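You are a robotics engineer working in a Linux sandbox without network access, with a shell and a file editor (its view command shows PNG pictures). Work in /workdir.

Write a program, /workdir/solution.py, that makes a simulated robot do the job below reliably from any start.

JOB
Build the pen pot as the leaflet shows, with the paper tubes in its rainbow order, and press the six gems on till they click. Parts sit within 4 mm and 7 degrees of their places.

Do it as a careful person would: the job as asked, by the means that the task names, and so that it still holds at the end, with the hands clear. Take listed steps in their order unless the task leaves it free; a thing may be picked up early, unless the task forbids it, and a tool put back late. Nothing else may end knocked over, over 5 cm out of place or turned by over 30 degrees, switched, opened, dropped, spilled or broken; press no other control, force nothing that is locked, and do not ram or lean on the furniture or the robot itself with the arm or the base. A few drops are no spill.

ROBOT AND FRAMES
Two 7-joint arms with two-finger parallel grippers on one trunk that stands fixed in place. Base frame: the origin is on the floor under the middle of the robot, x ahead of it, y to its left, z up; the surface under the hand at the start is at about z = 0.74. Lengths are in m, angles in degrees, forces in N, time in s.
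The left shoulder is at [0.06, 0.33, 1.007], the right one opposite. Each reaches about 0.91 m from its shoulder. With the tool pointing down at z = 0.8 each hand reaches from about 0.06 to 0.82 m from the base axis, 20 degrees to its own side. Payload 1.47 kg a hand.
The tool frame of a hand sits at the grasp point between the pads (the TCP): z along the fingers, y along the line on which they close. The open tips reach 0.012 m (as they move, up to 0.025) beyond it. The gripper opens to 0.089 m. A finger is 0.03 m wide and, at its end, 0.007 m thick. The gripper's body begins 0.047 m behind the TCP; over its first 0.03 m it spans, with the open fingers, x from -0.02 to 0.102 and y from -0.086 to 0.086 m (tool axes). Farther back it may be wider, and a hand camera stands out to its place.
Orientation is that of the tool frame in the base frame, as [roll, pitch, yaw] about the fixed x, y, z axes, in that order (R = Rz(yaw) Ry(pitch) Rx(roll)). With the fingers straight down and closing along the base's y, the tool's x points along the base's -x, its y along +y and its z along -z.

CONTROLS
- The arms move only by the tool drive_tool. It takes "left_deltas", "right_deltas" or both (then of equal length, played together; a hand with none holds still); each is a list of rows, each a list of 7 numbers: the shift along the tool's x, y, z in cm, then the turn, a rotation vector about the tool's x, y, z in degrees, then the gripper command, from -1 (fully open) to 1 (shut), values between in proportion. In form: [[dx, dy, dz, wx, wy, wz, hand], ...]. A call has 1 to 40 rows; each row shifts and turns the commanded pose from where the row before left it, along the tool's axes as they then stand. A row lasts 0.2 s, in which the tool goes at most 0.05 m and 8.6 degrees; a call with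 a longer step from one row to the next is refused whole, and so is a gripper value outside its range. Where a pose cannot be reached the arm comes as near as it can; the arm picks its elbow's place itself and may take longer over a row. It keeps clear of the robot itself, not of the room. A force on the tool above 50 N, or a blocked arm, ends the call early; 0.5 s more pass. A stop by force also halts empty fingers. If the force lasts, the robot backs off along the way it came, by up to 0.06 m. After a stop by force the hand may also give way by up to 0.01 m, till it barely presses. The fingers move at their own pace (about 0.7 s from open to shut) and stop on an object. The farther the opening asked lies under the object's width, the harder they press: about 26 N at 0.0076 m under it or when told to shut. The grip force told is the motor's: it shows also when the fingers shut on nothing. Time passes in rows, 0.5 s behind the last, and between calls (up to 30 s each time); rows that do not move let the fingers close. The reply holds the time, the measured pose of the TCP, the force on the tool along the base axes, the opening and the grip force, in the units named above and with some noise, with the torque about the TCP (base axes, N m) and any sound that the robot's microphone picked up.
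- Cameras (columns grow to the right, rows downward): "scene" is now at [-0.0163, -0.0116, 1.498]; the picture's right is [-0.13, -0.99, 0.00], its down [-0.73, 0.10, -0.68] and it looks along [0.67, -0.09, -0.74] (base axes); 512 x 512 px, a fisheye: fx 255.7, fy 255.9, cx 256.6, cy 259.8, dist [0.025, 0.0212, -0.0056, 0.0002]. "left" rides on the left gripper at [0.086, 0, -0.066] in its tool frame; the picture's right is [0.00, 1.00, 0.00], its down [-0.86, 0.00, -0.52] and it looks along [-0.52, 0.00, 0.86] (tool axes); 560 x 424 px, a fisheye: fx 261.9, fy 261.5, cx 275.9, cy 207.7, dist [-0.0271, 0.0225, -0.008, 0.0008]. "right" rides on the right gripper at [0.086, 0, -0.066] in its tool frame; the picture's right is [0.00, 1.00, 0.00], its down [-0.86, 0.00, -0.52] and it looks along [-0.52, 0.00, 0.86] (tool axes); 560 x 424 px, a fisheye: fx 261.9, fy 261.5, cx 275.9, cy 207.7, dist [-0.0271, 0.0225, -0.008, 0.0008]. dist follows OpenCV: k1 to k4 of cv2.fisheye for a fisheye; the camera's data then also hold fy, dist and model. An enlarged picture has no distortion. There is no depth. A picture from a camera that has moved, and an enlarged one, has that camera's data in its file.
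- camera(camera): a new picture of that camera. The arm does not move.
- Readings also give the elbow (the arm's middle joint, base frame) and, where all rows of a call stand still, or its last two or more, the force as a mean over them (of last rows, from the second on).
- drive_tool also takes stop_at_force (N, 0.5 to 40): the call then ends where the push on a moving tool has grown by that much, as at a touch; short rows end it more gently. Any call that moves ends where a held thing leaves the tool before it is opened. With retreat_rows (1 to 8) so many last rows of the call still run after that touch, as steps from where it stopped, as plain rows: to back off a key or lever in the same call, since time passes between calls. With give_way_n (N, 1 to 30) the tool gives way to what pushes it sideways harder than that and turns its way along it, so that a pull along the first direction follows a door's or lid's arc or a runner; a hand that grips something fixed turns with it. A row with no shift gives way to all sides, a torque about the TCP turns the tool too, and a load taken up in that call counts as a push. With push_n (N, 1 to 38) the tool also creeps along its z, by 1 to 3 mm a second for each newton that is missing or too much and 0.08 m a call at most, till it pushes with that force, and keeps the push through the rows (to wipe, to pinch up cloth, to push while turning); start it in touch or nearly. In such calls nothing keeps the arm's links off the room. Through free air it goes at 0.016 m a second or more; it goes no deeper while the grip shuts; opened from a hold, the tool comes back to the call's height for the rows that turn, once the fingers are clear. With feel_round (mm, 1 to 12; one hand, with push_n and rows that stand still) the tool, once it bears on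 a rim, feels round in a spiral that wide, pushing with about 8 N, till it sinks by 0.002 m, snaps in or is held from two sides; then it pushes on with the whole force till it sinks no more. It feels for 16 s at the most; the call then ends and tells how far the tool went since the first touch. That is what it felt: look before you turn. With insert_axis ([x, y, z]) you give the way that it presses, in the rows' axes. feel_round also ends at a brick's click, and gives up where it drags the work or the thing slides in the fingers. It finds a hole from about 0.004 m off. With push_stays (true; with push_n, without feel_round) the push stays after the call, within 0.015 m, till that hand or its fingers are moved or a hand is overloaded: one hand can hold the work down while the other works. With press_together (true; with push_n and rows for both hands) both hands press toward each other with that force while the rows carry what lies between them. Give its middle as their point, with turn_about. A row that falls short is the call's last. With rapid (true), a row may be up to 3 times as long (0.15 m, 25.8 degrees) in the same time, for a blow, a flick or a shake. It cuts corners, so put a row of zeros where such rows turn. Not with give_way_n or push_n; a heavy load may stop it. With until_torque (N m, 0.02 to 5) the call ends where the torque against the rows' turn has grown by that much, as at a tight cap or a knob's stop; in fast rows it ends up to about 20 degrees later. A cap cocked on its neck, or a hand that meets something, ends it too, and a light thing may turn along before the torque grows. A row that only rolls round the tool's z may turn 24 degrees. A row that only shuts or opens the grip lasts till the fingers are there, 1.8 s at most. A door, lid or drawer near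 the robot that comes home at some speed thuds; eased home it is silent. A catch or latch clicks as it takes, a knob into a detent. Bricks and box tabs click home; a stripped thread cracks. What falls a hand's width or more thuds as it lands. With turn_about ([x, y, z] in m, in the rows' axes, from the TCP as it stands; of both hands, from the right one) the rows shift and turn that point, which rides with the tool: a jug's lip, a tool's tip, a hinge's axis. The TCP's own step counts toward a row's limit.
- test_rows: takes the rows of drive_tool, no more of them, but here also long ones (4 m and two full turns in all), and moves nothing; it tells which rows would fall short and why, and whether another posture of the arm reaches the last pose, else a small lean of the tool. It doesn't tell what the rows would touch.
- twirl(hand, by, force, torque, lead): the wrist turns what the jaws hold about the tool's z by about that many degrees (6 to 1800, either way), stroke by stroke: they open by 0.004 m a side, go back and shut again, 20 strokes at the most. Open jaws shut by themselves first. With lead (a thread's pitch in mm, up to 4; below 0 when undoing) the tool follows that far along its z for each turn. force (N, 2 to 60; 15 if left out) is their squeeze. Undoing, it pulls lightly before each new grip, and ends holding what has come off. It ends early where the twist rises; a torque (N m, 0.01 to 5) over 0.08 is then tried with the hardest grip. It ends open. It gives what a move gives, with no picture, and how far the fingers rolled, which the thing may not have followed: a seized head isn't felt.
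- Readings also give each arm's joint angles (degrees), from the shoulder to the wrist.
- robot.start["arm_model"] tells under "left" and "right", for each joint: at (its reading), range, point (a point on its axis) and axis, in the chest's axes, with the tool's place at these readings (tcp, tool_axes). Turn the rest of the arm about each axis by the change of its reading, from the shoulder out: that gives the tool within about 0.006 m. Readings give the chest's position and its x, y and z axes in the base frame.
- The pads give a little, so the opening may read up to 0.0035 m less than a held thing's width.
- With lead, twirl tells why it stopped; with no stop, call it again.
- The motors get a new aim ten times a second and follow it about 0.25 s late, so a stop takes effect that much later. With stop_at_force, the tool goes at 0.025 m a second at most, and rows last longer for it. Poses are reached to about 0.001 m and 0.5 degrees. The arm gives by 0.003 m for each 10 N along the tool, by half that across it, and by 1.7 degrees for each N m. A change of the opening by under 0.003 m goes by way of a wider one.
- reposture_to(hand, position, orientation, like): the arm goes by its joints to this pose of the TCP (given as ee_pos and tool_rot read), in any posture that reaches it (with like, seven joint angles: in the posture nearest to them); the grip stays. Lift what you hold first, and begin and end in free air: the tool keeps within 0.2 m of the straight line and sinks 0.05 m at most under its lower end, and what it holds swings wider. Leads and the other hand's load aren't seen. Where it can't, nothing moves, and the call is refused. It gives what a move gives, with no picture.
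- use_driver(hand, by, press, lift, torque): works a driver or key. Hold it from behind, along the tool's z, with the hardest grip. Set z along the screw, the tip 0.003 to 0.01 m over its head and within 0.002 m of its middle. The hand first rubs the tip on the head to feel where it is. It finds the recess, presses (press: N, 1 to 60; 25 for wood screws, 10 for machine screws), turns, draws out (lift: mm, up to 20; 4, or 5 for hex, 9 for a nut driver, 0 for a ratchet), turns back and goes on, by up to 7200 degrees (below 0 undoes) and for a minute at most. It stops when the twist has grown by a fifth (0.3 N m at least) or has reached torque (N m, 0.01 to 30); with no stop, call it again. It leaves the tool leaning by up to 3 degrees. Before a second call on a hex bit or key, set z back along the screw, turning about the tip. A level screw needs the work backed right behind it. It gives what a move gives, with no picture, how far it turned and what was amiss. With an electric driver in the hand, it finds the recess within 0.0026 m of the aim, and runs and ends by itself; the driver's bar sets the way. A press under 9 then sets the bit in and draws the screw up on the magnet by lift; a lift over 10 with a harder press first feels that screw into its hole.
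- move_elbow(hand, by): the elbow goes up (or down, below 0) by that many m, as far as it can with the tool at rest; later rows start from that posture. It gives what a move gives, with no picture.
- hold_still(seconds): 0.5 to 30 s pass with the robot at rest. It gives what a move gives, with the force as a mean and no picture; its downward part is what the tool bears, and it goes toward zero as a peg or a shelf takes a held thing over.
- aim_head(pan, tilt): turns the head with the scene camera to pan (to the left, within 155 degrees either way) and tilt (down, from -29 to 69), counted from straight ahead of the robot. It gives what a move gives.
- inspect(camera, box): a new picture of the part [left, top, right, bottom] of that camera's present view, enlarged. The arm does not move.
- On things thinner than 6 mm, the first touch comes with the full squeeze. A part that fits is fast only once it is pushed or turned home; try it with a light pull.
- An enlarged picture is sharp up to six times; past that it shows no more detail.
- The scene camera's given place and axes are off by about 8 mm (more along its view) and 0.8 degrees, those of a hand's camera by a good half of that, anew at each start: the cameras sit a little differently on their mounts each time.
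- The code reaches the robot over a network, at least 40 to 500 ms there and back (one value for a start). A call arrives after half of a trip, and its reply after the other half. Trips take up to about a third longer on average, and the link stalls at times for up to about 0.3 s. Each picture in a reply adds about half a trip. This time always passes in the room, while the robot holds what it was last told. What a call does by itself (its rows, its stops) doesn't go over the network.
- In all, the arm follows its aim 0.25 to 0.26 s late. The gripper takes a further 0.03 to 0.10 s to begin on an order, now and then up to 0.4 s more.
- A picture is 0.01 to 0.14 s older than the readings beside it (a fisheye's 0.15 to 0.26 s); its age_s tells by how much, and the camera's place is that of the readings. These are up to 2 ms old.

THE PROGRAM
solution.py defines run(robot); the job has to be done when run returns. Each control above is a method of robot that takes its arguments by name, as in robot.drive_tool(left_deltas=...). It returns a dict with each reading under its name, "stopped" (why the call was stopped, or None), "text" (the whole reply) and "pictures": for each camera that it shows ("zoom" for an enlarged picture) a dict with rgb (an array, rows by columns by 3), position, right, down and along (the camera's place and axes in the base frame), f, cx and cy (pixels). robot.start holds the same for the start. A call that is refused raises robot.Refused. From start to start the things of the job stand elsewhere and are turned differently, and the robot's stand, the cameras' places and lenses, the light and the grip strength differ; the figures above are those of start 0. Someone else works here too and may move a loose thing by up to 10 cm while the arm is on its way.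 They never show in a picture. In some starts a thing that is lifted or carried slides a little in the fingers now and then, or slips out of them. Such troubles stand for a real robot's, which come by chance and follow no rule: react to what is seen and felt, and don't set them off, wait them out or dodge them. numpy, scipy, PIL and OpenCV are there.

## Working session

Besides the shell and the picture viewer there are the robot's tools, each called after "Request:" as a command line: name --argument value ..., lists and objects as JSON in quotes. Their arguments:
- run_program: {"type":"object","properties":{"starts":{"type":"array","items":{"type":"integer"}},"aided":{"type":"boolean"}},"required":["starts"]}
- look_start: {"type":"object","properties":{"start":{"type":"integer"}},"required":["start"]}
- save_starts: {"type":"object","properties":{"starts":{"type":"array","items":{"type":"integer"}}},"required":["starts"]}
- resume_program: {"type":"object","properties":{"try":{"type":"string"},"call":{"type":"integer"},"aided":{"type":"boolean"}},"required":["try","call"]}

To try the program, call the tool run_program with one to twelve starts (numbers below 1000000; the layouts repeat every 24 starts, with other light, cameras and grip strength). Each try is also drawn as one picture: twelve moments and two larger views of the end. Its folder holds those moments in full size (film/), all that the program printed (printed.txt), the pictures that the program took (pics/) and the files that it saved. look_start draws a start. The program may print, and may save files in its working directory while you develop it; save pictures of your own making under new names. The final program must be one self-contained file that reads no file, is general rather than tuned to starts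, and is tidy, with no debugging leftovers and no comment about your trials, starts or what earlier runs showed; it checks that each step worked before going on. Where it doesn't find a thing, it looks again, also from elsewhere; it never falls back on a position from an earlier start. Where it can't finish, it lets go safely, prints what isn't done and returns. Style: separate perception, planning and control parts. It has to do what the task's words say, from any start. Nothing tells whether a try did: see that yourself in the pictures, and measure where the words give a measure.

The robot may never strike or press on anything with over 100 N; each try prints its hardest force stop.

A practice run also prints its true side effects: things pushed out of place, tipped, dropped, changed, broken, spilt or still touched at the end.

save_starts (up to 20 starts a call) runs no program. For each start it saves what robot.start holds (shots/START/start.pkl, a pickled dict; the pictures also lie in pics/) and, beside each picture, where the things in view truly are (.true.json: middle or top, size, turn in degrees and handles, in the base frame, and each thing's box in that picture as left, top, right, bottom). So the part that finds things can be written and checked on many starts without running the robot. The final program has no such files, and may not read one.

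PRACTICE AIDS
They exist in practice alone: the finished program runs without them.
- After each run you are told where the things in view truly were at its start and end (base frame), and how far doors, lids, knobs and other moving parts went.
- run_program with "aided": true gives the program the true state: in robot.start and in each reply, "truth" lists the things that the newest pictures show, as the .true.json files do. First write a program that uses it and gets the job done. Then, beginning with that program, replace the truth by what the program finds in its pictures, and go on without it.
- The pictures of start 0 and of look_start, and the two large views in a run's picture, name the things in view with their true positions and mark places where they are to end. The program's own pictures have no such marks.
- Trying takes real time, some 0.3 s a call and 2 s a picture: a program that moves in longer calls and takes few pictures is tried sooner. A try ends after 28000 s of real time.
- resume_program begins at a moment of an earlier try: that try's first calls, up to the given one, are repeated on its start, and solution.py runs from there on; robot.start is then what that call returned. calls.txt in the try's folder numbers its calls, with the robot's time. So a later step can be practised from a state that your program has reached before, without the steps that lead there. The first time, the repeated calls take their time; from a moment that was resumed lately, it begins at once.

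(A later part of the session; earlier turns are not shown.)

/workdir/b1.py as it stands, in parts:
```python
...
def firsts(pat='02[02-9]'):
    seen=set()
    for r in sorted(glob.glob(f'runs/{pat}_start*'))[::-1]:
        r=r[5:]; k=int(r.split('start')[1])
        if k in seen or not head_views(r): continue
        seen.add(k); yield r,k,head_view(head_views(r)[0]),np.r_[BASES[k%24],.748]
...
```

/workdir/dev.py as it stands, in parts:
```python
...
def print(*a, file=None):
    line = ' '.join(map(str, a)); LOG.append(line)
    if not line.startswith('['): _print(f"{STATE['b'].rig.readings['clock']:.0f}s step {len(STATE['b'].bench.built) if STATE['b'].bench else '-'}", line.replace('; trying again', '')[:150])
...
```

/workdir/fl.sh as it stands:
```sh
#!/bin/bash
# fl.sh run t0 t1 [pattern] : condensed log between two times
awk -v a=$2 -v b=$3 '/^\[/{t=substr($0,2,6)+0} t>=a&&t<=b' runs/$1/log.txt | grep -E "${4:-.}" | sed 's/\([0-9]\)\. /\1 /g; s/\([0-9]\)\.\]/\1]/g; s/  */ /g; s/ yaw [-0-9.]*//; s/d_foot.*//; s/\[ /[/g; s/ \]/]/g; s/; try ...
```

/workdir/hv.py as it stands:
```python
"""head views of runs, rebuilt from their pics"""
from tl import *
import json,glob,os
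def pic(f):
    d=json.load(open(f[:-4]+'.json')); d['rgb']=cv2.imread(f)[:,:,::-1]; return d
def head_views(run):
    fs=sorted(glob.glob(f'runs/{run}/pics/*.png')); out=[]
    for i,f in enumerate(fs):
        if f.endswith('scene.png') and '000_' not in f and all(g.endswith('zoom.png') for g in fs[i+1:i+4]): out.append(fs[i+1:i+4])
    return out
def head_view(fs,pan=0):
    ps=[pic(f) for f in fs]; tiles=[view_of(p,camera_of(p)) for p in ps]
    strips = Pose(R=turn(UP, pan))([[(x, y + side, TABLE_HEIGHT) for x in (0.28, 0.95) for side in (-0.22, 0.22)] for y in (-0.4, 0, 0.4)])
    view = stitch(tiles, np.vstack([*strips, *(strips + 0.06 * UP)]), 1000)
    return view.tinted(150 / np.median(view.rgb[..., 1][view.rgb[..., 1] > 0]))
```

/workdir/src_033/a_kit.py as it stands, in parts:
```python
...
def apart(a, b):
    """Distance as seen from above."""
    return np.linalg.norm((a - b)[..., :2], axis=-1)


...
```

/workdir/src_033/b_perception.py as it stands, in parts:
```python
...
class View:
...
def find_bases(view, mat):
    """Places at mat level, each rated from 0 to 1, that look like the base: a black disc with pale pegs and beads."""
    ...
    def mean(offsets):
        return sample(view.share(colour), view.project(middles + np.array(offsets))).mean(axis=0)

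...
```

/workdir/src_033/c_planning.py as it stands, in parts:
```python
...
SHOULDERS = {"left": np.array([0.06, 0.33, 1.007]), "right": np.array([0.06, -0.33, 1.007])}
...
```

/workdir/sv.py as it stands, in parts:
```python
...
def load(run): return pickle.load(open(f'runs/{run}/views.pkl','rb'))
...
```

View /workdir/runs/033_start121/pics/006_scene.png

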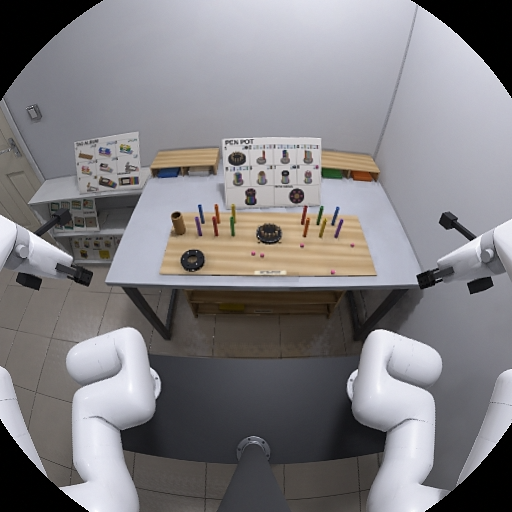

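```bash
cd /workdir && cat > q1.py <<'E'
from hv import *
r='033_start121'
ims=[cv2.resize(cv2.imread(f'runs/{r}/pics/{n:03d}_zoom.png'),(300,300)) for n in (12,14,18,20,23,54,56,60,62,65)]
cv2.imwrite('v/b.png',np.vstack([np.hstack(ims[:5]),np.hstack(ims[5:])]))
for fs,pan in zip(head_views(r)[:6],(0,0,20,-20,0,0)):
    v=head_view(fs,pan); print(fs[0][-12:],[(round(s,2),(p*1000).round()) for s,p in find_bases(v,.748)])
E
python q1.py; head -80 runs/033_start121/calls.txt | cut -c1-160
```

```text
007_zoom.png [(0.59, array([687., -50., 748.])), (np.float32(0.02), array([546., 235., 748.])), (np.float32(0.02), array([454., 687., 748.])), (np.float32(0.0), array([ 438., -664.,  748.])), (np.float32(0.0), array([797., 601., 748.])), (np.float32(0.02), array([922., 611., 748.])), (np.float32(0.0), array([ 375., -528.,  748.])), (np.float32(0.04), array([613., 626., 748.]))]
031_zoom.png [(0.59, array([687., -50., 748.])), (np.float32(0.02), array([546., 235., 748.])), (np.float32(0.0), array([ 439., -664.,  748.])), (np.float32(0.02), array([456., 687., 748.])), (np.float32(0.0), array([801., 602., 748.])), (np.float32(0.02), array([922., 619., 748.])), (np.float32(0.07), array([648., 648., 748.])), (np.float32(0.01), array([ 370., -514.,  748.]))]
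037_zoom.png [(0.58, array([680., -42., 748.])), (np.float32(0.03), array([540., 242., 748.])), (np.float32(0.02), array([463., 669., 748.])), (np.float32(0.03), array([427., 927., 748.])), (np.float32(0.0), array([759., 605., 748.])), (0.07, array([ 421., 1026.,  748.])), (np.float32(0.06), array([642., 662., 748.])), (0.1, array([ 909., -162.,  748.]))]
043_zoom.png [(0.6, array([691., -57., 748.])), (np.float32(0.02), array([548., 229., 748.])), (np.float32(0.06), array([ 416., -885.,  748.])), (0.15, array([  412., -1010.,   748.])), (np.float32(0.02), array([ 439., -652.,  748.])), (np.float32(0.0), array([ 290., -430.,  748.])), (np.float32(0.0), array([ 374., -531.,  748.])), (np.float32(0.05), array([ 419., -911.,  748.]))]
049_zoom.png [(0.62, array([686., -51., 748.])), (np.float32(0.02), array([545., 233., 748.])), (np.float32(0.0), array([ 448., -670.,  748.])), (np.float32(0.0), array([808., 597., 748.])), (np.float32(0.02), array([927., 612., 748.])), (np.float32(0.04), array([473., 690., 748.])), (np.float32(0.0), array([ 372., -548.,  748.])), (np.float32(0.04), array([405., 284., 748.]))]
073_zoom.png [(0.61, array([686., -50., 748.])), (np.float32(0.02), array([549., 237., 748.])), (np.float32(0.02), array([453., 688., 748.])), (np.float32(0.0), array([ 442., -660.,  748.])), (np.float32(0.0), array([819., 601., 748.])), (np.float32(0.01), array([925., 660., 748.])), (np.float32(0.07), array([643., 650., 748.])), (np.float32(0.0), array([ 371., -514.,  748.]))]
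1 1.2 s move_elbow
2 4.4 s reposture_to
3 8.9 s reposture_to
4 10.3 s aim_head
5 10.6 s camera
6 11.1 s inspect
7 11.5 s inspect
8 12.0 s inspect
9 21.7 s drive_tool
10 22.0 s inspect
11 24.4 s drive_tool
12 24.7 s inspect
13 26.2 s move_elbow
14 29.2 s drive_tool
15 29.5 s inspect
16 34.0 s drive_tool
17 34.3 s inspect
18 38.9 s drive_tool
19 39.2 s inspect
20 40.7 s drive_tool
21 41.9 s drive_tool
22 45.5 s reposture_to
23 46.8 s aim_head
24 47.1 s camera
25 47.6 s inspect
26 48.1 s inspect
27 48.6 s inspect
28 53.1 s aim_head
29 53.5 s camera
30 53.9 s inspect
31 54.4 s inspect
32 54.9 s inspect
33 60.5 s aim_head
34 60.8 s camera
35 61.2 s inspect
36 61.7 s inspect
37 62.2 s inspect
38 67.0 s aim_head
39 67.3 s camera
40 67.8 s inspect
41 68.2 s inspect
42 68.7 s inspect
43 78.0 s drive_tool
44 78.3 s inspect
45 80.7 s drive_tool
46 81.0 s inspect
47 82.5 s move_elbow
48 85.5 s drive_tool
49 85.8 s inspect
50 90.2 s drive_tool
51 90.5 s inspect
52 95.2 s drive_tool
53 95.5 s inspect
54 97.0 s drive_tool
55 98.3 s drive_tool
56 101.8 s reposture_to
57 103.1 s aim_head
58 103.5 s camera
59 103.9 s inspect
60 104.4 s inspect
61 104.9 s inspect
62 109.3 s aim_head
63 109.6 s camera
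64 110.1 s inspect
65 110.5 s inspect
66 111.0 s inspect
67 116.2 s aim_head
68 116.6 s camera
69 117.0 s inspect
70 117.5 s inspect
71 118.0 s inspect
72 122.3 s aim_head
73 122.6 s camera
74 123.0 s inspect
75 123.5 s inspect
76 123.9 s inspect
77 137.7 s drive_tool
78 139.4 s drive_tool
79 140.4 s drive_tool
80 141.8 s drive_tool
```

View /workdir/v/b.png

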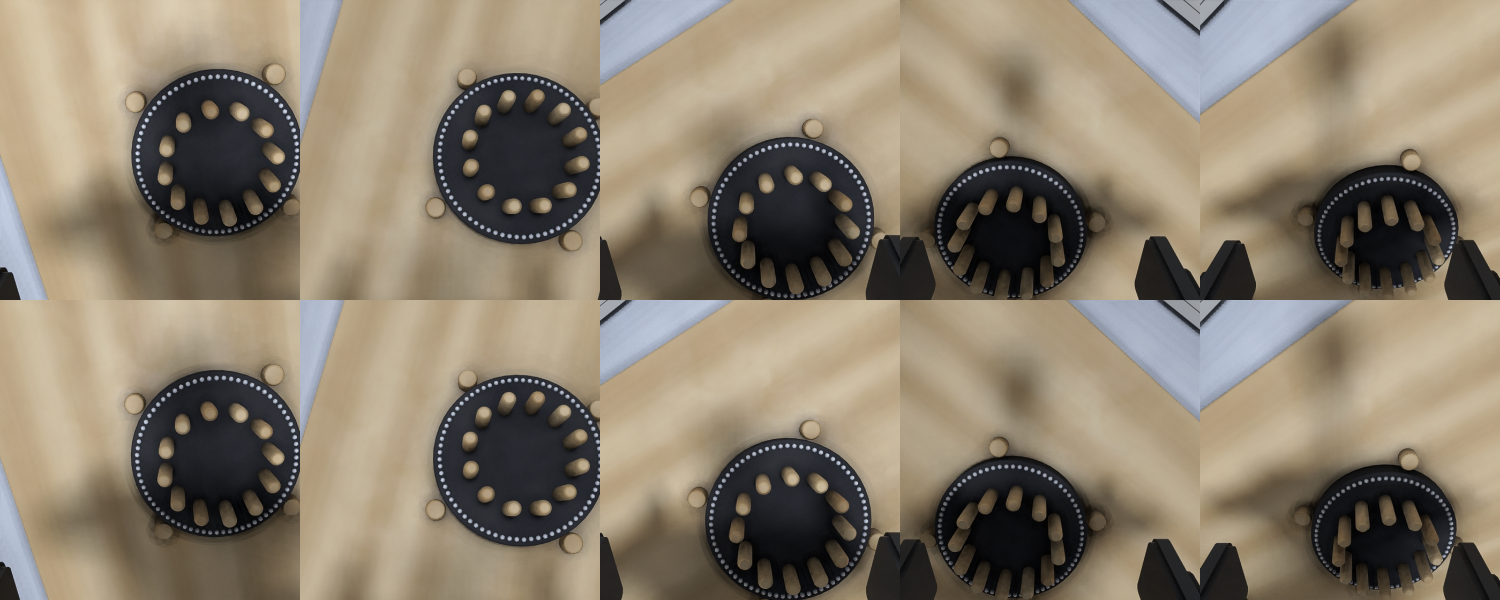

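```bash
cd /workdir && cat > q2.py <<'E'
import glob,pickle,numpy as np
seen={}
for f in sorted(glob.glob('runs/0[23]*_start*/states.pkl')):
    S=pickle.load(open(f,'rb'))
    if S: seen[int(f.split('start')[1].split('/')[0])]=next(iter(S.values()))['err']*1000
E=np.array(list(seen.values())); print(len(E),E.mean(0),E.std(0)); 
for k,e in sorted(seen.items(),key=lambda t:-np.linalg.norm(t[1][:2]))[:10]: print(k,e.round())
E
python q2.py; cat runs/033_start121/printed.txt | tail -5; sed -n 380,420p src/b_perception.py
```

```text
53 [-0.06421795 -1.33445203  0.10785622] [11.21598397  7.94590113  0.5349837 ]
96 [ 25. -20.   0.]
105 [28. -3.  1.]
129 [-25.  -4.   1.]
78 [22.  6. -0.]
74 [ -7. -21.  -0.]
102 [-19. -12.  -0.]
127 [14. 17. -1.]
123 [19. -5. -0.]
101 [-18.   8.  -1.]
53 [17. -9.  0.]
939s step 0 the left arm did not get through: it fell short
982s step 0 the left arm did not get through: it fell short
1025s step 0 the left arm did not get through: it fell short
1070s step 0 the left arm did not get through: it fell short
1076s step 0 Not done: red tube, orange tube, yellow tube, green tube, blue tube, purple tube, red tube, orange tube, yellow tube, green tube, blue tube, purple tu

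    shots holds (side, view, bead pixels). Returns the mounts, the pose and the typical misfit.
    """
    sides = sorted(mounts)
    spread = np.r_[np.tile([0.006] * 3 + [0.8] * 3, len(sides)), 0.02, 0.02, 0.005, 2.0]
    phase = np.degrees(np.angle(sum(peg_phase(view, find_beads(view, base)[1]) for _, view, _ in shots))) / 12

    def unpack(x):
        step = x * spread
        fitted = {side: mounts[side].nudged(step[6 * i:6 * i + 6]) for i, side in enumerate(sides)}
        return fitted, base + step[-4:-1], phase + step[-1]

    def misfit(x, by_angle=True):
        fitted, middle, angle = unpack(x)
        errors = []
        for side, view, pixels in shots:
            seen = View(None, view.tool @ fitted[side], view.focal, view.centre)
            places = seen.on_level(pixels, middle[2] + BEAD_HEIGHT) - middle
            errors.append(np.hypot(places[:, 0], places[:, 1]) - BEAD_CIRCLE)
            if by_angle:
                errors.append(BEAD_CIRCLE * np.radians(wrap(heading(places) - angle, 360 / BEAD_COUNT)))
        return np.concatenate(errors)

    x = np.zeros(len(spread))
    for noise in (0.01, 0.002, 0.0005):
        x = robust_fit(lambda x: misfit(x, False) / noise, x, (noise / 0.0005) ** 2 * 0.1)
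    x = robust_fit(lambda x: misfit(x) / 0.0005, x, 0.1, 6)
    fitted, middle, angle = unpack(x)
    return fitted, Pose(middle, turn(UP, angle)), np.median(np.abs(misfit(x)))


def measure_leaflet(view, leaflet):
    """The leaflet with its foot on the edge of the cream patch, where the view shows enough of that."""
    grid = leaflet.foot(np.moveaxis(np.mgrid[-0.015:0.015:0.0005, -0.2:0.2:0.004, :1], 0, -1)[:, :, 0])
    cream = cv2.blur(sample(view.share("cream"), view.project(grid)), (1, 5))
    steps = (cream[5:] - cream[:-5]) * view.shows(view.project(grid)).all(axis=0)
    edge = grid[steps.argmax(axis=0) + 2, np.arange(grid.shape[1])][steps.max(axis=0) > 0.6]
    if len(edge) < 15:
        return leaflet
    spread = np.array([0.005, 0, 0, 0, 0, 1])
    x = robust_fit(lambda x: leaflet.foot.nudged(x * spread).inverse()(edge)[:, 0] / 0.001, np.zeros(6), 0.2)
```

```bash
cd /workdir && cat src/c_planning.py
```

```text
# ======================================================================================================
# Planning
# ======================================================================================================

# ----------------------------------------- What is known so far ---------------------------------------

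class Bench:
    """The work: where the base and the leaflet stand, what is built and what still lies about."""

    def __init__(self, base, leaflet):
        self.base, self.leaflet = base, leaflet
        self.built = {}  # by step
        self.loose, self.pegs = [], []
        self.blanks = []  # guesses that a close look did not bear out
        self.hemmed_in = []  # parts that no hand could get at
        self.tried = []  # moves that were begun since a part was last built in

    @property
    def mat(self):
        return self.base.p[2]

    @property
    def steps_left(self):
        return [step for step in range(len(STEPS)) if step not in self.built]

    @property
    def steps_due(self):
        """The steps that may be done now. The tubes may go on in any order, and so may the gems."""
        return [step for step in self.steps_left if STEPS[step][0] is STEPS[self.steps_left[0]][0]]

    @property
    def ceiling(self):
        """Hands and loads travel above this height."""
        return 0.02 + max([self.mat + RING_HEIGHT] + [part.top[2] for part in self.built.values()])

    @property
    def pot(self):
        """Points round what is built, with a margin."""
        parts = [part.surroundings(0.005) for part in self.built.values()]
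        return np.vstack([self.base(BASE_DISC), self.base(BASE_SHELL), *parts])

    def floor(self, points, margin=0.0):
        """The height of the table, the mat or the base under each point."""
        local = self.base.inverse()(points)[..., :2]
        on_mat = np.all((local > MAT_BOUNDS[0] - margin) & (local < MAT_BOUNDS[1] + margin), axis=-1)
        return self.mat - MAT_THICKNESS * ~on_mat + BASE_HEIGHT * (apart(points, self.base.p) < BASE_RADIUS + margin)

    @property
    def roof(self):
        """The height at which the next part comes to rest if it falls on the pot."""
        tops = [part.top[2] for part in self.built.values() if part.kind is not STEPS[self.steps_left[0]][0]]
        return max(tops, default=self.mat + BASE_HEIGHT)

    def ground(self, points):
        """The height at which that part comes to rest at each point."""
        return np.where(apart(points, self.base.p) < COLLAR.radius, self.roof, self.floor(points))

    def off_wall(self, points):
        return points[..., 1] - self.base.p[1] - WALL

    def bears(self, part):
        """Whether the part can lie so without reaching into the floor."""
        return (part.hull[:, 2] - self.floor(part.hull, -0.004)).min() > -0.004

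    def crowds_pot(self, part):
        return apart(part.hull, self.base.p).min() < BASE_RADIUS + 0.015

    def seated(self, step):
        """The part of this step where it belongs."""
        kind, colour = STEPS[step]
        if kind is TUBE:
            seat = self.base @ Pose(PEG_CIRCLE * toward(FIRST_PEG + 30 * step) + BASE_HEIGHT * UP)
        elif kind is LINER:
            seat = self.base @ Pose(BASE_HEIGHT * UP)
        elif kind is COLLAR:
            seat = self.base @ Pose(COLLAR_SEAT * UP, turn(UP, FIRST_PEG))
        else:
            seat = Pose(self.built[COLLAR_STEP].pose(STUDS[step - COLLAR_STEP - 1]))
        return Part(kind, colour, seat)

    def before_gems(self):
        """The bench as it will be with the pot built up to the collar and the tubes' store empty."""
        bench = Bench(self.base, self.leaflet)
        bench.built = {step: self.seated(step) for step in range(COLLAR_STEP + 1)}
        bench.loose = self.known(GEM, "pink")
        bench.pegs = self.pegs + [Part(STORE_PEG, "", part.pose) for part in self.loose if part.kind is TUBE]
        return bench

    def obstacles(self, without=None):
        """Points on the mat's rim and on everything that stands on the mat or the table."""
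        parts = [part for part in (*self.built.values(), *self.loose, *self.pegs) if part is not without]
        trim = [part.pose(COLLAR_TRIM) for part in parts if part.kind is COLLAR]
        return np.vstack([self.base(BASE_SHELL), self.base(MAT_RIM), *trim] + [p.pose(p.kind.shell) for p in parts])

    def free_spots(self, part, radius):
        """Places on the mat before the base with more than this much room round them, the roomiest first."""
        spots = self.base([(x, y, 0) for x in (-0.12, -0.08) for y in np.arange(-0.3, 0.31, 0.05)])
        room = apart(spots[:, None], self.obstacles(part)).min(axis=1)
        worth = np.minimum(room, 0.07) - 0.05 * apart(spots, self.base.p) - 0.02 * apart(spots, part.middle)
        return spots[best_of(np.where(room > radius + 0.005, worth + 1, 0), spots, 0, 0.08, 4)]

    def known(self, kind, colour):
        return [part for part in self.loose if (part.kind, part.colour) == (kind, colour)]

    def revise(self, old, new=None):
        self.loose = [part for part in self.loose if part is not old] + [new] * (new is not None)

    def notice(self, view, screens=()):
        """Bring the list of loose parts up to date with a picture. Screens are things that block the view."""
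        if view.tool:
            self.leaflet = measure_leaflet(view, self.leaflet)
        view, loose = view.without([self.pot, self.leaflet.corners, *screens]), []
        for (kind, colour), count in Counter(STEPS[step] for step in self.steps_left).items():
            unseen = [part for part in self.known(kind, colour) if not view.has_in_sight(part, self.loose)]
            settled = unseen + [part for part in self.blanks if (part.kind, part.colour) == (kind, colour)]
            found = find_parts(view, kind, colour, self.mat)
            found = [on_floor(view.camera, part, self.floor(part.middle)) for part in found]
            found = [part for part in found if self.within_bounds(part) and not explained(view, part, settled, 0.01)]
            loose += sorted(unseen + found, key=lambda part: -part.score)[:count]
        self.loose = loose

    def notice_on_pot(self, view, like):
        """Add a missing part of this kind and colour, if the picture shows one on the pot or against it."""
        kind, colour = like.kind, like.colour
        if len(self.known(kind, colour)) < sum(STEPS[step] == (kind, colour) for step in self.steps_left):
            found = find_parts(self.singling_out(view, like), kind, colour, self.roof)
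            reach = COLLAR.radius if kind is GEM else BASE_RADIUS + kind.height / 2 + kind.radius
            self.loose += [part for part in found if part.score > 0.1 and apart(part.middle, self.base.p) < reach][:1]

    def singling_out(self, view, part):
        """The view without the pixels of other parts, which may hide this one or be taken for it."""
        loose = [other for other in self.loose if other.colour != part.colour or other.score > 0.7]
        others = [other for other in (*self.built.values(), *loose) if other is not part]
        screens = [other.hull for other in others if other.kind is COLLAR and other.lowest > part.middle[2]]
        screens += [self.base(BASE_DISC)] * (part.kind is COLLAR)
        return view.without(screens, [other for other in others if other.kind is not COLLAR])

    def within_bounds(self, part):
        x, y, _ = self.base.inverse()(part.middle)
        return -0.25 < x < 0.3 and abs(y) < 0.6 and self.leaflet.clearance(part.middle) > -0.01


# ------------------------------------------- Hands and arms -------------------------------------------

SHOULDERS = {"left": np.array([0.06, 0.33, 1.007]), "right": np.array([0.06, -0.33, 1.007])}
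INWARD = {"left": -1, "right": 1}
UPPER_ARM, FOREARM, WRIST_OFFSET, HAND_LENGTH = 0.298, 0.351, 0.076, 0.247
LONGEST_STRETCH = 0.635
FINGER = 0.015  # half its width
ARM_ROOM = 0.16  # kept between the wrist and the wall; the elbow needs it too
WIDE_OPEN = 0.089


def attitude(bearing, lean):
    """Fingers down, with the camera's side toward the bearing and the tips leaning that way."""
    return turn(UP, bearing) @ turn(LEFT, -lean) * (1, -1, -1)


def twist_of(side, tool):
    """How far the hand's bearing is from the direction in which the arm reaches out. It can turn farther inward."""
    middle = 30 * INWARD[side]
    return middle + wrap(heading(tool.R[:, 1]) + 90 - heading(tool.p - SHOULDERS[side]) - middle)


def tip_reach(opening):
    """How far the fingertips stand out beyond the TCP."""
    return float(np.interp(opening, [0.025, 0.043, 0.06, 0.075, WIDE_OPEN], [0.0252, 0.0238, 0.0212, 0.0175, 0.0125]))


@lru_cache
def hand_boxes(opening):
    """The hand as boxes in the tool frame, each by its limits in x, y and z: fingertips first, wrist last."""
    tip, gap = tip_reach(opening), opening / 2
    finger = [(0.007, -0.013, 0), (0.016, -0.040, -0.013), (0.030, -0.055, -0.040)]
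    boxes = [[(-FINGER, FINGER), sorted((side * gap, side * (gap + thick))), (tip + back, tip + front)]
             for thick, back, front in finger for side in (-1, 1)]
    knuckles = max(gap + 0.046, 0.057)
    return np.array(boxes + [
        [(-0.027, 0.027), (-knuckles, knuckles), (-0.080, tip - 0.052)],
        [(-0.060, 0.043), (-0.056, 0.056), (-0.140, -0.073)],
        [(0.060, 0.111), (-0.019, 0.019), (-0.100, -0.049)],
        [(-0.048, 0.048), (-0.053, 0.053), (-0.290, -0.140)]])


@lru_cache
def hand_corners(opening):
    return np.array([list(product(*box)) for box in hand_boxes(opening)])


def wrist_of(side, tool):
    joint = tool.p - HAND_LENGTH * tool.axis
    outward = joint - SHOULDERS[side]
    return joint - WRIST_OFFSET * unit(outward - (outward @ tool.axis) * tool.axis)


def stretch_of(side, tool):
    return np.linalg.norm(wrist_of(side, tool) - SHOULDERS[side])


def excess(value, limit, scale):
    return (max(value - limit, 0) / scale) ** 2


def bend_of(side, tool):
    """The angle between forearm and hand. Where it passes through zero, the wrist turns over."""
    reach = wrist_of(side, tool) - SHOULDERS[side]
    stretch = np.linalg.norm(reach)
    at_wrist = math.acos(min((FOREARM ** 2 + stretch ** 2 - UPPER_ARM ** 2) / (2 * FOREARM * stretch), 1))
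    return angle_between(reach, tool.axis) - math.degrees(at_wrist) - 13


def strain(side, tool):
    """How awkward this pose is for the arm; it climbs steeply toward the limits and is infinite beyond them."""
    wrist = wrist_of(side, tool)
    reach = wrist - SHOULDERS[side]
    stretch, twist = np.linalg.norm(reach), INWARD[side] * twist_of(side, tool)
    overtwist = max(-twist - 120, twist + 70 * max(tool.R[2, 0], 0) - 180)
    if not 0.24 < stretch < LONGEST_STRETCH + 0.008 or overtwist > 12 or wrist[0] < 0.2:
        return math.inf
    bend, across = bend_of(side, tool), INWARD[side] * heading(reach)
    if bend < 5:
        return math.inf
    return (excess(stretch, 0.58, 0.04) + excess(stretch, LONGEST_STRETCH - 0.005, 0.002)
            + excess(-stretch, -0.34, 0.06) + excess(-bend, -30, 7) + excess(across, 46, 4)
            + (twist / 100) ** 2 + excess(overtwist, 0, 3) + excess(180 - tool.tilt, 50, 12))


def gap_between(boxes, points):
    squares = sum(np.maximum(np.maximum(low[:, None] - values, values - high[:, None]), 0) ** 2
                  for values, (low, high) in zip(points.T, boxes.transpose(1, 2, 0)))
    return math.sqrt(squares.min(initial=1))


def clearance(bench, side, tool, opening, points):
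    """The gap between the hand and the nearest of the points, the leaflet and the floor."""
    corners = tool(hand_corners(opening))
    over_floor = corners[..., 2] - bench.floor(corners, 0.002)
    if over_floor.min() < 0.001:
        return 0.0
    near, wrist = points[:, 2] > corners[..., 2].min() - 0.0015, wrist_of(side, tool)
    return min(gap_between(hand_boxes(opening), tool.inverse()(points[near])), over_floor[6:].min(),
               bench.leaflet.clearance(corners).min() - 0.001, wrist[2] - bench.mat - 0.07,
               np.linalg.norm(points[near] - wrist, axis=1).min(initial=1) - 0.07,
               bench.off_wall(corners).min() - 0.01, bench.off_wall(wrist) - ARM_ROOM + 0.01)


def lowest_of(tool, opening):
    return tool(hand_corners(opening))[..., 2].min()


def cruising(bench, tool, opening, load=None):
    """The pose raised, where need be, until the hand and its load are above everything on the table."""
    lowest = lowest_of(tool, opening)
    if load:
        lowest = min(lowest, load.at(tool @ load.pose).lowest)
    return tool.shifted(max(bench.ceiling - lowest, 0) * UP)


def way_up(bench, tool, opening, load=None):
    """Poses that lead from this one to cruising height; from under the collar's rim they first lead outward."""
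    way, lowest = [tool], lowest_of(tool, opening) - bench.mat
    while (COLLAR_STEP in bench.built and lowest < COLLAR_SEAT and len(way) < 8
           and gap_between(hand_boxes(opening), way[-1].inverse()(bench.base(UNDER_COLLAR))) < 0.007):
        low = lowest_of(way[-1], opening) < bench.mat + 0.03
        way.append(way[-1].shifted(0.016 * UP if low else 0.012 * toward(heading(tool.p - bench.base.p))))
    return way[1:] + [cruising(bench, way[-1], opening, load)]


def taken_by_top(part):
    return part.stands or part.kind is COLLAR


def hovering(tool, opening, part):
    """The pose drawn back, upward or along the part, until the fingertips are a little short of it."""
    way = part.pose.axis if taken_by_top(part) else UP
    return tool.shifted(((part.hull @ way).max() + 0.022 - (tool(hand_corners(opening)[:2]) @ way).min()) * way)


def drawn_in(bench, side, tool, opening):
    """The pose brought off the wall, and back toward the shoulder until it is within reach and clear of the leaflet."""
    lacking = ARM_ROOM - bench.off_wall(wrist_of(side, tool)), 0.02 - bench.off_wall(tool(hand_corners(opening))).min()
    tool = tool.shifted(max(*lacking, 0) * LEFT)
    back = 0.005 * toward(heading(SHOULDERS[side] - tool.p))
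    for _ in range(60):
        if (stretch_of(side, tool) < LONGEST_STRETCH
                and bench.leaflet.clearance(tool(hand_corners(opening))).min() > 0.008):
            break
        tool = tool.shifted(back)
    return tool


def eased(side, tool):
    """The pose with the hand brought toward the vertical until the wrist is in no danger of turning over."""
    while bend_of(side, tool) < 20 and tool.tilt < 175:
        tool = Pose(tool.p, turn(unit(np.cross(UP, tool.axis)), 3) @ tool.R)
    return tool


def bypass(bench, start, end):
    """The corners of a way that leads round the pot and not across it: what falls in is hard to get out."""
    share = np.clip((bench.base.p - start)[:2] @ (end - start)[:2] / (apart(start, end) ** 2 + 1e-9), 0, 1)
    nearest = start + share * (end - start)
    miss = 0.09 - apart(nearest, bench.base.p)
    return [start, *[nearest + miss * toward(heading(nearest - bench.base.p))] * bool(0 < share < 1 and miss > 0), end]
< truncated lines 306-316 >
...x(marks[-1] / 0.04, angle / 7.5))
    poses = [Pose([np.interp(s * marks[-1], marks, values) for values in corners.T],
                  turn(UP, np.interp(s, (0, 1), bearings)) @ first @ turn(leaning, s))
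             for s in np.arange(1, count) / count]
    return [drawn_in(bench, side, cruising(bench, eased(side, pose), opening, load), opening) for pose in poses] + [end]


def viewpoint(bench, side, mount, target, twist=0, lean=25, drop=0.0):
    """A pose of the open hand from which its camera sees the target; as far below the ceiling as is safe."""
    points = bench.obstacles()
    for slant, depth in product(range(lean, -16, -5), np.linspace(drop, 0, 1 + round(drop / 0.02))):
        R = attitude(heading(target - SHOULDERS[side]) + twist, slant)
        tool = cruising(bench, Pose(target, R), WIDE_OPEN).shifted(-depth * UP)
        camera = tool @ mount
        aimed_at = camera.p + camera.axis * (target[2] - camera.p[2]) / camera.axis[2]
        tool = drawn_in(bench, side, tool.shifted(target - aimed_at), WIDE_OPEN)
        if bend_of(side, tool) > 22 and (not depth or clearance(bench, side, tool, WIDE_OPEN, points) > 0.025):
            break
    return tool


def vantage_points(bench, side, mount, part):
    """Up to three poses, well apart, from which the hand's camera has a clear view of the part."""
    points, chosen = bench.obstacles(part) - part.middle, []
    for twist, lean in ((-70, 0), (70, 0), (0, 25), (0, -10), (-100, 25), (100, 25), (-70, 45), (70, 45)):
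        tool = viewpoint(bench, side, mount, part.middle, twist, lean, 0.08)
        ray = unit((tool @ mount).p - part.middle)
        in_the_way = np.linalg.norm(points - np.maximum(dot(points, ray), 0.04) * ray, axis=1).min() < 0.015
        if not in_the_way and strain(side, tool) < 20 and all(angle_between(ray, other) > 20 for _, other in chosen):
            chosen.append((tool, ray))
    return sorted([tool for tool, _ in chosen[:3]], key=lambda tool: twist_of(side, tool))


def nearer_side(point):
    return "left" if point[1] > 0 else "right"


# ----------------------------------------------- Grips ------------------------------------------------

@dataclass(frozen=True)
class Hold:
    """How a kind of part is held."""
    level: float  # the height on the standing part from which the pads bear downward
    depth: float  # how far the fingers reach below that level
    width: float  # the opening when it is held
    wide: float  # the opening to take it
    loose: float  # the opening to let go of it
    askew: float  # how far its axis may point along the line on which the fingers close, as a cosine
    aside: float = 0.0  # from the TCP to the part's axis, along that line


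HOLDS = {
    TUBE: Hold(TUBE.height, 0.012, 0.014, 0.034, 0.022, 0.83),
    LINER: Hold(LINER.height, 0.013, 0.0425, 0.064, 0.056, 0.5),
    COLLAR: Hold(COLLAR.height, 0.0135, 0.0335, 0.046, 0.046, 0, 0.0264),  # by its wall, one finger in the bore
    GEM: Hold(0.009, 0.007, 0.014, 0.028, 0.020, 2),
}
SLIDE = 0.0165  # tubes and the liner slide the last bit by themselves: the fingers do not fit into the ring
AWKWARD = 14  # a move that costs more is better made in two
RESTING_TILTS = {  # the stages by which a fallen part is righted, the last first; a gem falls the rest of each
    TUBE: ((0, 180), (90,)), LINER: ((0,), (90,)), COLLAR: ((0,),), GEM: ((0, 15, 30), (75, 90, 100), (130,)),
}


@dataclass
class Move:
    side: str
    pick: Pose
    opening: float
    goals: list
    cost: float

    def resembles(self, side, pick):
        return side == self.side and apart(pick.p, self.pick.p) < 0.03 and np.trace(pick.R.T @ self.pick.R) > 2.8


def pad_point(lean, depth, centred, opening):
    """The point between the pads that lies this far above their lowest corner, well inside their edges."""
    sin, cos = abs(math.sin(math.radians(lean))), math.cos(math.radians(lean))
    slope = max(sin / cos, 1e-6)
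    if centred:
        along = (min(2 * FINGER * cos, depth / slope) - depth * slope) / 2
    else:
        along = np.clip(0.3 * depth / slope, 0.003, FINGER * cos)
    x = along * cos + depth * sin - FINGER
    return np.array([x if lean >= 0 else -x, 0, tip_reach(opening) - depth * cos + along * sin])


def squared_up(part):
    """The part in a frame that suits the planner: quite upright, or with a level y axis where it lies."""
    if part.kind is COLLAR:
        return part
    if not part.stands:
        return part.at(Pose(part.pose.p, turn(UP, heading(part.pose.axis)) @ turn(LEFT, part.pose.tilt)))
    held = np.array([0, 0, HOLDS[part.kind].level])
    R = tipped_to(part.pose.axis) if part.pose.tilt > 4 else np.eye(3)
    return part.at(Pose(part.pose(held) - R @ held, R))


def standing_picks(part):
    """Poses in which a hand may take the part by its top, each with a measure of how little it is liked.

    The collar's bore has twelve sides. A finger that does not square up with them may wedge in it.
    """
    kind, hold = part.kind, HOLDS[part.kind]
    frame, held = part.pose.R if kind is COLLAR else tipped_to(part.pose.axis), part.pose((0, 0, hold.level))
    for bearing, lean, aside in product(range(-180, 180, 15), range(-24, 49, 6), {hold.aside, -hold.aside}):
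        depth = min(hold.depth, 0.007 + abs(lean) / 3000) if kind is COLLAR else hold.depth
        R = frame @ attitude(bearing, lean)
        pad = pad_point(lean, depth, kind is COLLAR, hold.width) + aside * LEFT
        yield Pose(held - R @ pad, R), ((lean - 8) / 20) ** 2 + 4 * (kind is COLLAR and bearing % 30 != 0)
        if kind is not COLLAR and lean % 12 == 0:  # off the pads' middle, where the part stands close to something
            for x, share in product((-0.011, -0.006, 0.006, 0.011), (1, 0.6)):
                yield Pose(held - R @ (x, 0, tip_reach(hold.width) - share * depth), R), 6 / share + (lean / 20) ** 2


def fallen_picks(part):
    """The same for a part that lies. It is best taken squarely across its axis, with much of it between the pads.

    Taken askew, it swings round as the fingers close. A gem may also be taken by its ends.
    """
    kind, hold = part.kind, HOLDS[part.kind]
    tip, spine = tip_reach(hold.width), part.pose(np.linspace((0, 0, 0), (0, 0, hold.level), 60))
    shell, palm = part.pose(kind.shell), hand_boxes(hold.width)[6:]
    if kind is GEM:
        places, enough = list(product([0.005], np.linspace(-0.012, 0.012, 7), (0.003, 0.005, 0.008))), 0.008
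    else:
        places, enough = list(product(np.linspace(0.007, 0.088, 5), (-0.011, 0, 0.011), (0.004, 0.01))), 0.01
    for R in (attitude(*angles) for angles in product(range(0, 360, 10), range(-30, 55, 6))):
        askew = abs(R[:, 1] @ part.pose.axis)
        dislike = R[2, 0] ** 2 + min((askew / 0.14) ** 2, 8 + (1 - askew ** 2) / 0.02 if kind is GEM else math.inf)
        for level, x, inset in places if askew < hold.askew else ():
            pick = Pose(part.pose((0, 0, level)) - R @ (x, 0, tip - inset), R)
            across, _, along = pick.inverse()(spine).T
            covered = hold.level * np.mean(ramp(np.minimum(FINGER - np.abs(across), tip - along), 0.002, 0.003))
            if covered > enough / 3 and gap_between(palm, pick.inverse()(shell)) > 0.003:
                yield pick, dislike + excess(-covered, -enough, enough / 4)


def alike(before, after):
    """Whether a grip that was planned for the one will do for the other."""
    turned = wrap(heading(before.pose.R[:, 0]) - heading(after.pose.R[:, 0]), 30) if after.kind is COLLAR else 0
    return (apart(before.middle, after.middle) < 0.005 and abs(turned) < 4
            and angle_between(before.pose.axis, after.pose.axis) < 5)


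def following(pick, before, after):
    """The pick pose for a part that proves to stand a little differently."""
    held = (0, 0, HOLDS[after.kind].level)
    hinge = np.cross(before.pose.axis, after.pose.axis)
    swing = turn(unit(hinge), angle_between(before.pose.axis, after.pose.axis))
    return Pose(after.pose(held) + swing @ (pick.p - before.pose(held)), swing @ pick.R)


def pinched(kind, grip):
    """The point on the axis of a held part, in the part's frame, that lies between the pads."""
    return np.clip((0.02 * UP - grip.p) @ grip.axis, 0, kind.height) * UP


def gripped(tool, part):
    """The part's pose in the tool's frame once the fingers have drawn it into their middle and squared it."""
    grip = tool.inverse() @ squared_up(part).pose
    lengthwise = LEFT if part.kind is GEM and abs(grip.axis[1]) > 0.76 else 1 - LEFT
    point, axis = pinched(part.kind, grip), unit(grip.axis * lengthwise)
    side = unit(np.cross(axis, grip.R[:, 0]) if part.kind is COLLAR else (grip.R[:, 1] + 1e-9) * (1 - lengthwise))
    R = np.column_stack([np.cross(side, axis), side, axis])
    held = grip(point)
    held[1] = math.copysign(HOLDS[part.kind].aside, held[1])
    return Pose(held - R @ point, R)


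def release_poses(bench, step):
    """Where the part of this step is let go, at all turns at which it looks the same."""
    part = bench.seated(step)
    pose = part.pose.shifted(SLIDE * (part.kind in (TUBE, LINER)) * UP)
    return [pose @ Pose(R=turn(UP, angle)) for angle in range(0, 360, 60 if part.kind is COLLAR else 15)]


def resting_poses(bench, part):
    """Sets of poses on free spots of the mat, the best first: upright, or lying so that the next grip can right it."""
    kind, judge = part.kind, Judge(bench, part.kind, part)

    def handy(pose):
        R = attitude(heading(pose.axis) + 180, 45)
        pick = Pose(part.at(pose).middle + 0.003 * UP - R @ pad_point(45, 0.005, True, HOLDS[kind].width), R)
        return min(judge.cost(side, pick, HOLDS[kind].wide, pick.inverse() @ pose) for side in SHOULDERS) < 5

    for tilts in ((0,),) if part.stands else RESTING_TILTS[kind]:
        poses = []
        spots = bench.free_spots(part, kind.height / 2 if tilts[0] else kind.radius + 0.01)
        for spot, tilt, angle in product(spots, tilts, range(0, 360, 15)):
            R = turn(UP, angle) @ turn(LEFT, tilt)
            pose = Pose(spot + rest_height(kind, R[:, 2]) * UP - R[:, 2] * kind.height / 2, R)
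            if not tilts[0] or handy(pose):
                poses.append(pose)
        yield poses


class Judge:
    """Rates poses of a hand that takes a part or puts it down."""

    def __init__(self, bench, kind, without):
        self.bench, self.kind, self.points, self.costs = bench, kind, bench.obstacles(without), {}

    def cost(self, side, tool, opening, grip):
        key = side, opening, *np.round(tool.p, 4), *np.round(tool.R[:, :2].ravel(), 3)
        if key not in self.costs:
            cost = strain(side, tool)
            if cost < math.inf:
                cost = max(cost, strain(side, cruising(self.bench, tool, opening, Part(self.kind, "", grip))))
            if cost < math.inf:
                gap = clearance(self.bench, side, tool, opening, self.points)
                for pose in way_up(self.bench, tool, opening)[:-1] if gap > 0.001 else ():
                    gap = min(gap, clearance(self.bench, side, pose, opening, self.points))
                cost += excess(-gap, -0.012, 0.004) + excess(-gap, -0.003, 0.0005) if gap > 0.001 else math.inf
            self.costs[key] = cost
        return self.costs[key]

    def best_goal(self, side, tool, grip, goals, limit=math.inf):
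        """The cost and the goal, or None, to which a hand that is at tool can best bring its load.

        Where the fingertips would meet the mat before the load does, the load has to fall the rest.
        """
        opening, ungrip, best = HOLDS[self.kind].loose, grip.inverse(), None
        for goal in goals:
            place = goal @ ungrip
            drop = max(self.bench.mat + 0.0015 - place(hand_corners(opening)[0])[:, 2].min(), 0)
            cost = (drop / 0.002) ** 2 + (1 - place.R[:, 1] @ tool.R[:, 1]) / 2
            if cost < limit and place.axis[2] < 0.1:
                cost += self.cost(side, place.shifted(drop * UP), opening, grip)
                if cost < limit:
                    limit, best = cost, goal
        return limit, best


class Planner:
    """Finds moves for one part, from the present poses of the hands. Grips that were tried in vain come last."""

    def __init__(self, bench, part, hands):
        self.bench, self.part, self.judge, self.picks = bench, part, Judge(bench, part.kind, part), []
        picks, least = (standing_picks if taken_by_top(part) else fallen_picks)(squared_up(part)), math.inf
        for (pick, dislike), (side, tool) in product(sorted(picks, key=lambda pick: pick[1]), hands.items()):
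            if dislike > least + (5 if part.stands else AWKWARD):
                break
            cost, opening = self.best_opening(side, pick)
            if cost < math.inf:
                way = apart(pick.p, tool.p) / 0.5 + np.linalg.norm(turn_between(tool.R, pick.R)) / 100
                tried = sum(move.resembles(side, pick) for move in bench.tried)
                self.picks.append(Move(side, pick, opening, [], cost + dislike + way + 3 * tried))
                least = min(least, self.picks[-1].cost)
        self.picks.sort(key=lambda move: move.cost)

    def best_opening(self, side, pick):
        """The cost of a pick and the opening to come down with. A long part that lies askew needs a wider one."""
        hold, grip = HOLDS[self.part.kind], pick.inverse() @ self.part.pose
        if self.judge.cost(side, pick, hold.width, grip) == math.inf:
            return math.inf, None
        more = 0.036 * math.tan(math.asin(abs(grip.axis[1]))) * (self.part.kind in (TUBE, LINER)) - 0.003
        openings = [min(round(opening + max(more, 0), 3), WIDE_OPEN) for opening in (hold.wide, hold.loose)]
        return min((self.judge.cost(side, pick, opening, grip) + tight, opening)
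                   for opening, tight in zip(openings, (0, 5)))

    def move_to(self, goals, limit=AWKWARD):
        """The easiest way to take the part to one of the goals with one grip; None if all cost more than the limit."""
        best = None
        for move in self.picks:
            if move.cost > limit - 0.3:
                break
            grip = gripped(move.pick, self.part)
            cost, goal = self.judge.best_goal(move.side, move.pick, grip, goals, limit - move.cost)
            if goal:
                best = replace(move, goals=goals, cost=move.cost + cost)
                limit = best.cost
        return best

    def next_move(self, goals):
        """A move to one of the goals or, where one grip won't do, to a pose on the way there; None without room."""
        move = self.part.stands and self.move_to(goals)
        if move or not self.picks:
            return move or None
        stages = list(resting_poses(self.bench, self.part))
        ways = (self.move_to(poses, self.picks[0].cost + more) for more in (10, 40) for poses in stages)
        return next(filter(None, ways), None)
```

```bash
cd /workdir && cat > q3.py <<'E'
from b1 import *
T=[]
for r,k,v,b in firsts('0[23][0-9]'):
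    L=sorted(find_bases(v,.748),key=lambda x:-x[0]); ok=[l for l in L if max(apart(l[1],s) for s in SHOULDERS.values())<.9]
    t=[s for s,p in ok if apart(p,b)<.06]; f=[s for s,p in ok if apart(p,b)>=.06]
    T.append((k,max(t,default=0),max(f,default=0)))
T.sort(key=lambda t:t[1]); print(len(T),[(k,round(float(a),2),round(float(b),2)) for k,a,b in T[:8]]); print([(k,round(float(a),2),round(float(b),2)) for k,a,b in sorted(T,key=lambda t:-t[2])[:5]])
E
python q3.py; ./fl.sh 033_start125 735 790 "." | cut -c1-220 | head -40
```

```text
61 [(120, 0.4, 0.0), (52, 0.43, 0.05), (99, 0.43, 0.05), (76, 0.43, 0.04), (124, 0.44, 0.03), (125, 0.44, 0.05), (0, 0.45, 0.05), (96, 0.45, 0.0)]
[(1, 0.51, 0.16), (128, 0.7, 0.15), (54, 0.67, 0.14), (31, 0.64, 0.14), (79, 0.65, 0.13)]
[743 #384] v98 notice 1 
[743 #384] plan 0.0s picks 13 left cost 11.1 tool tilt 48 twist 76 direct
[747 #386] v99 sight None 
[750 #388] v100 notice 1 
reposture_to was refused: it found no way there; nothing moved
[763 #396] v101 ring [0.0, 0.0, 0.0, 0.0, 0.0, 0.0, 0.0, 0.0, 0.0, 0.0, 0.0, 0.0, 0.01, 0.64, 1.0, 1.0, 0.74, 0.64, 0.97]
[770 #404] v102 notice 1 
[770 #404] STEP 19 gem foot[690 -27.1 748] top[690 -27.1 760] tilt 0.0 sc 0.59
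[777 #406] v103 notice 1 
[777 #406] plan 0.1s picks 13 left cost 13.2 tool tilt 48 twist 60 direct
```

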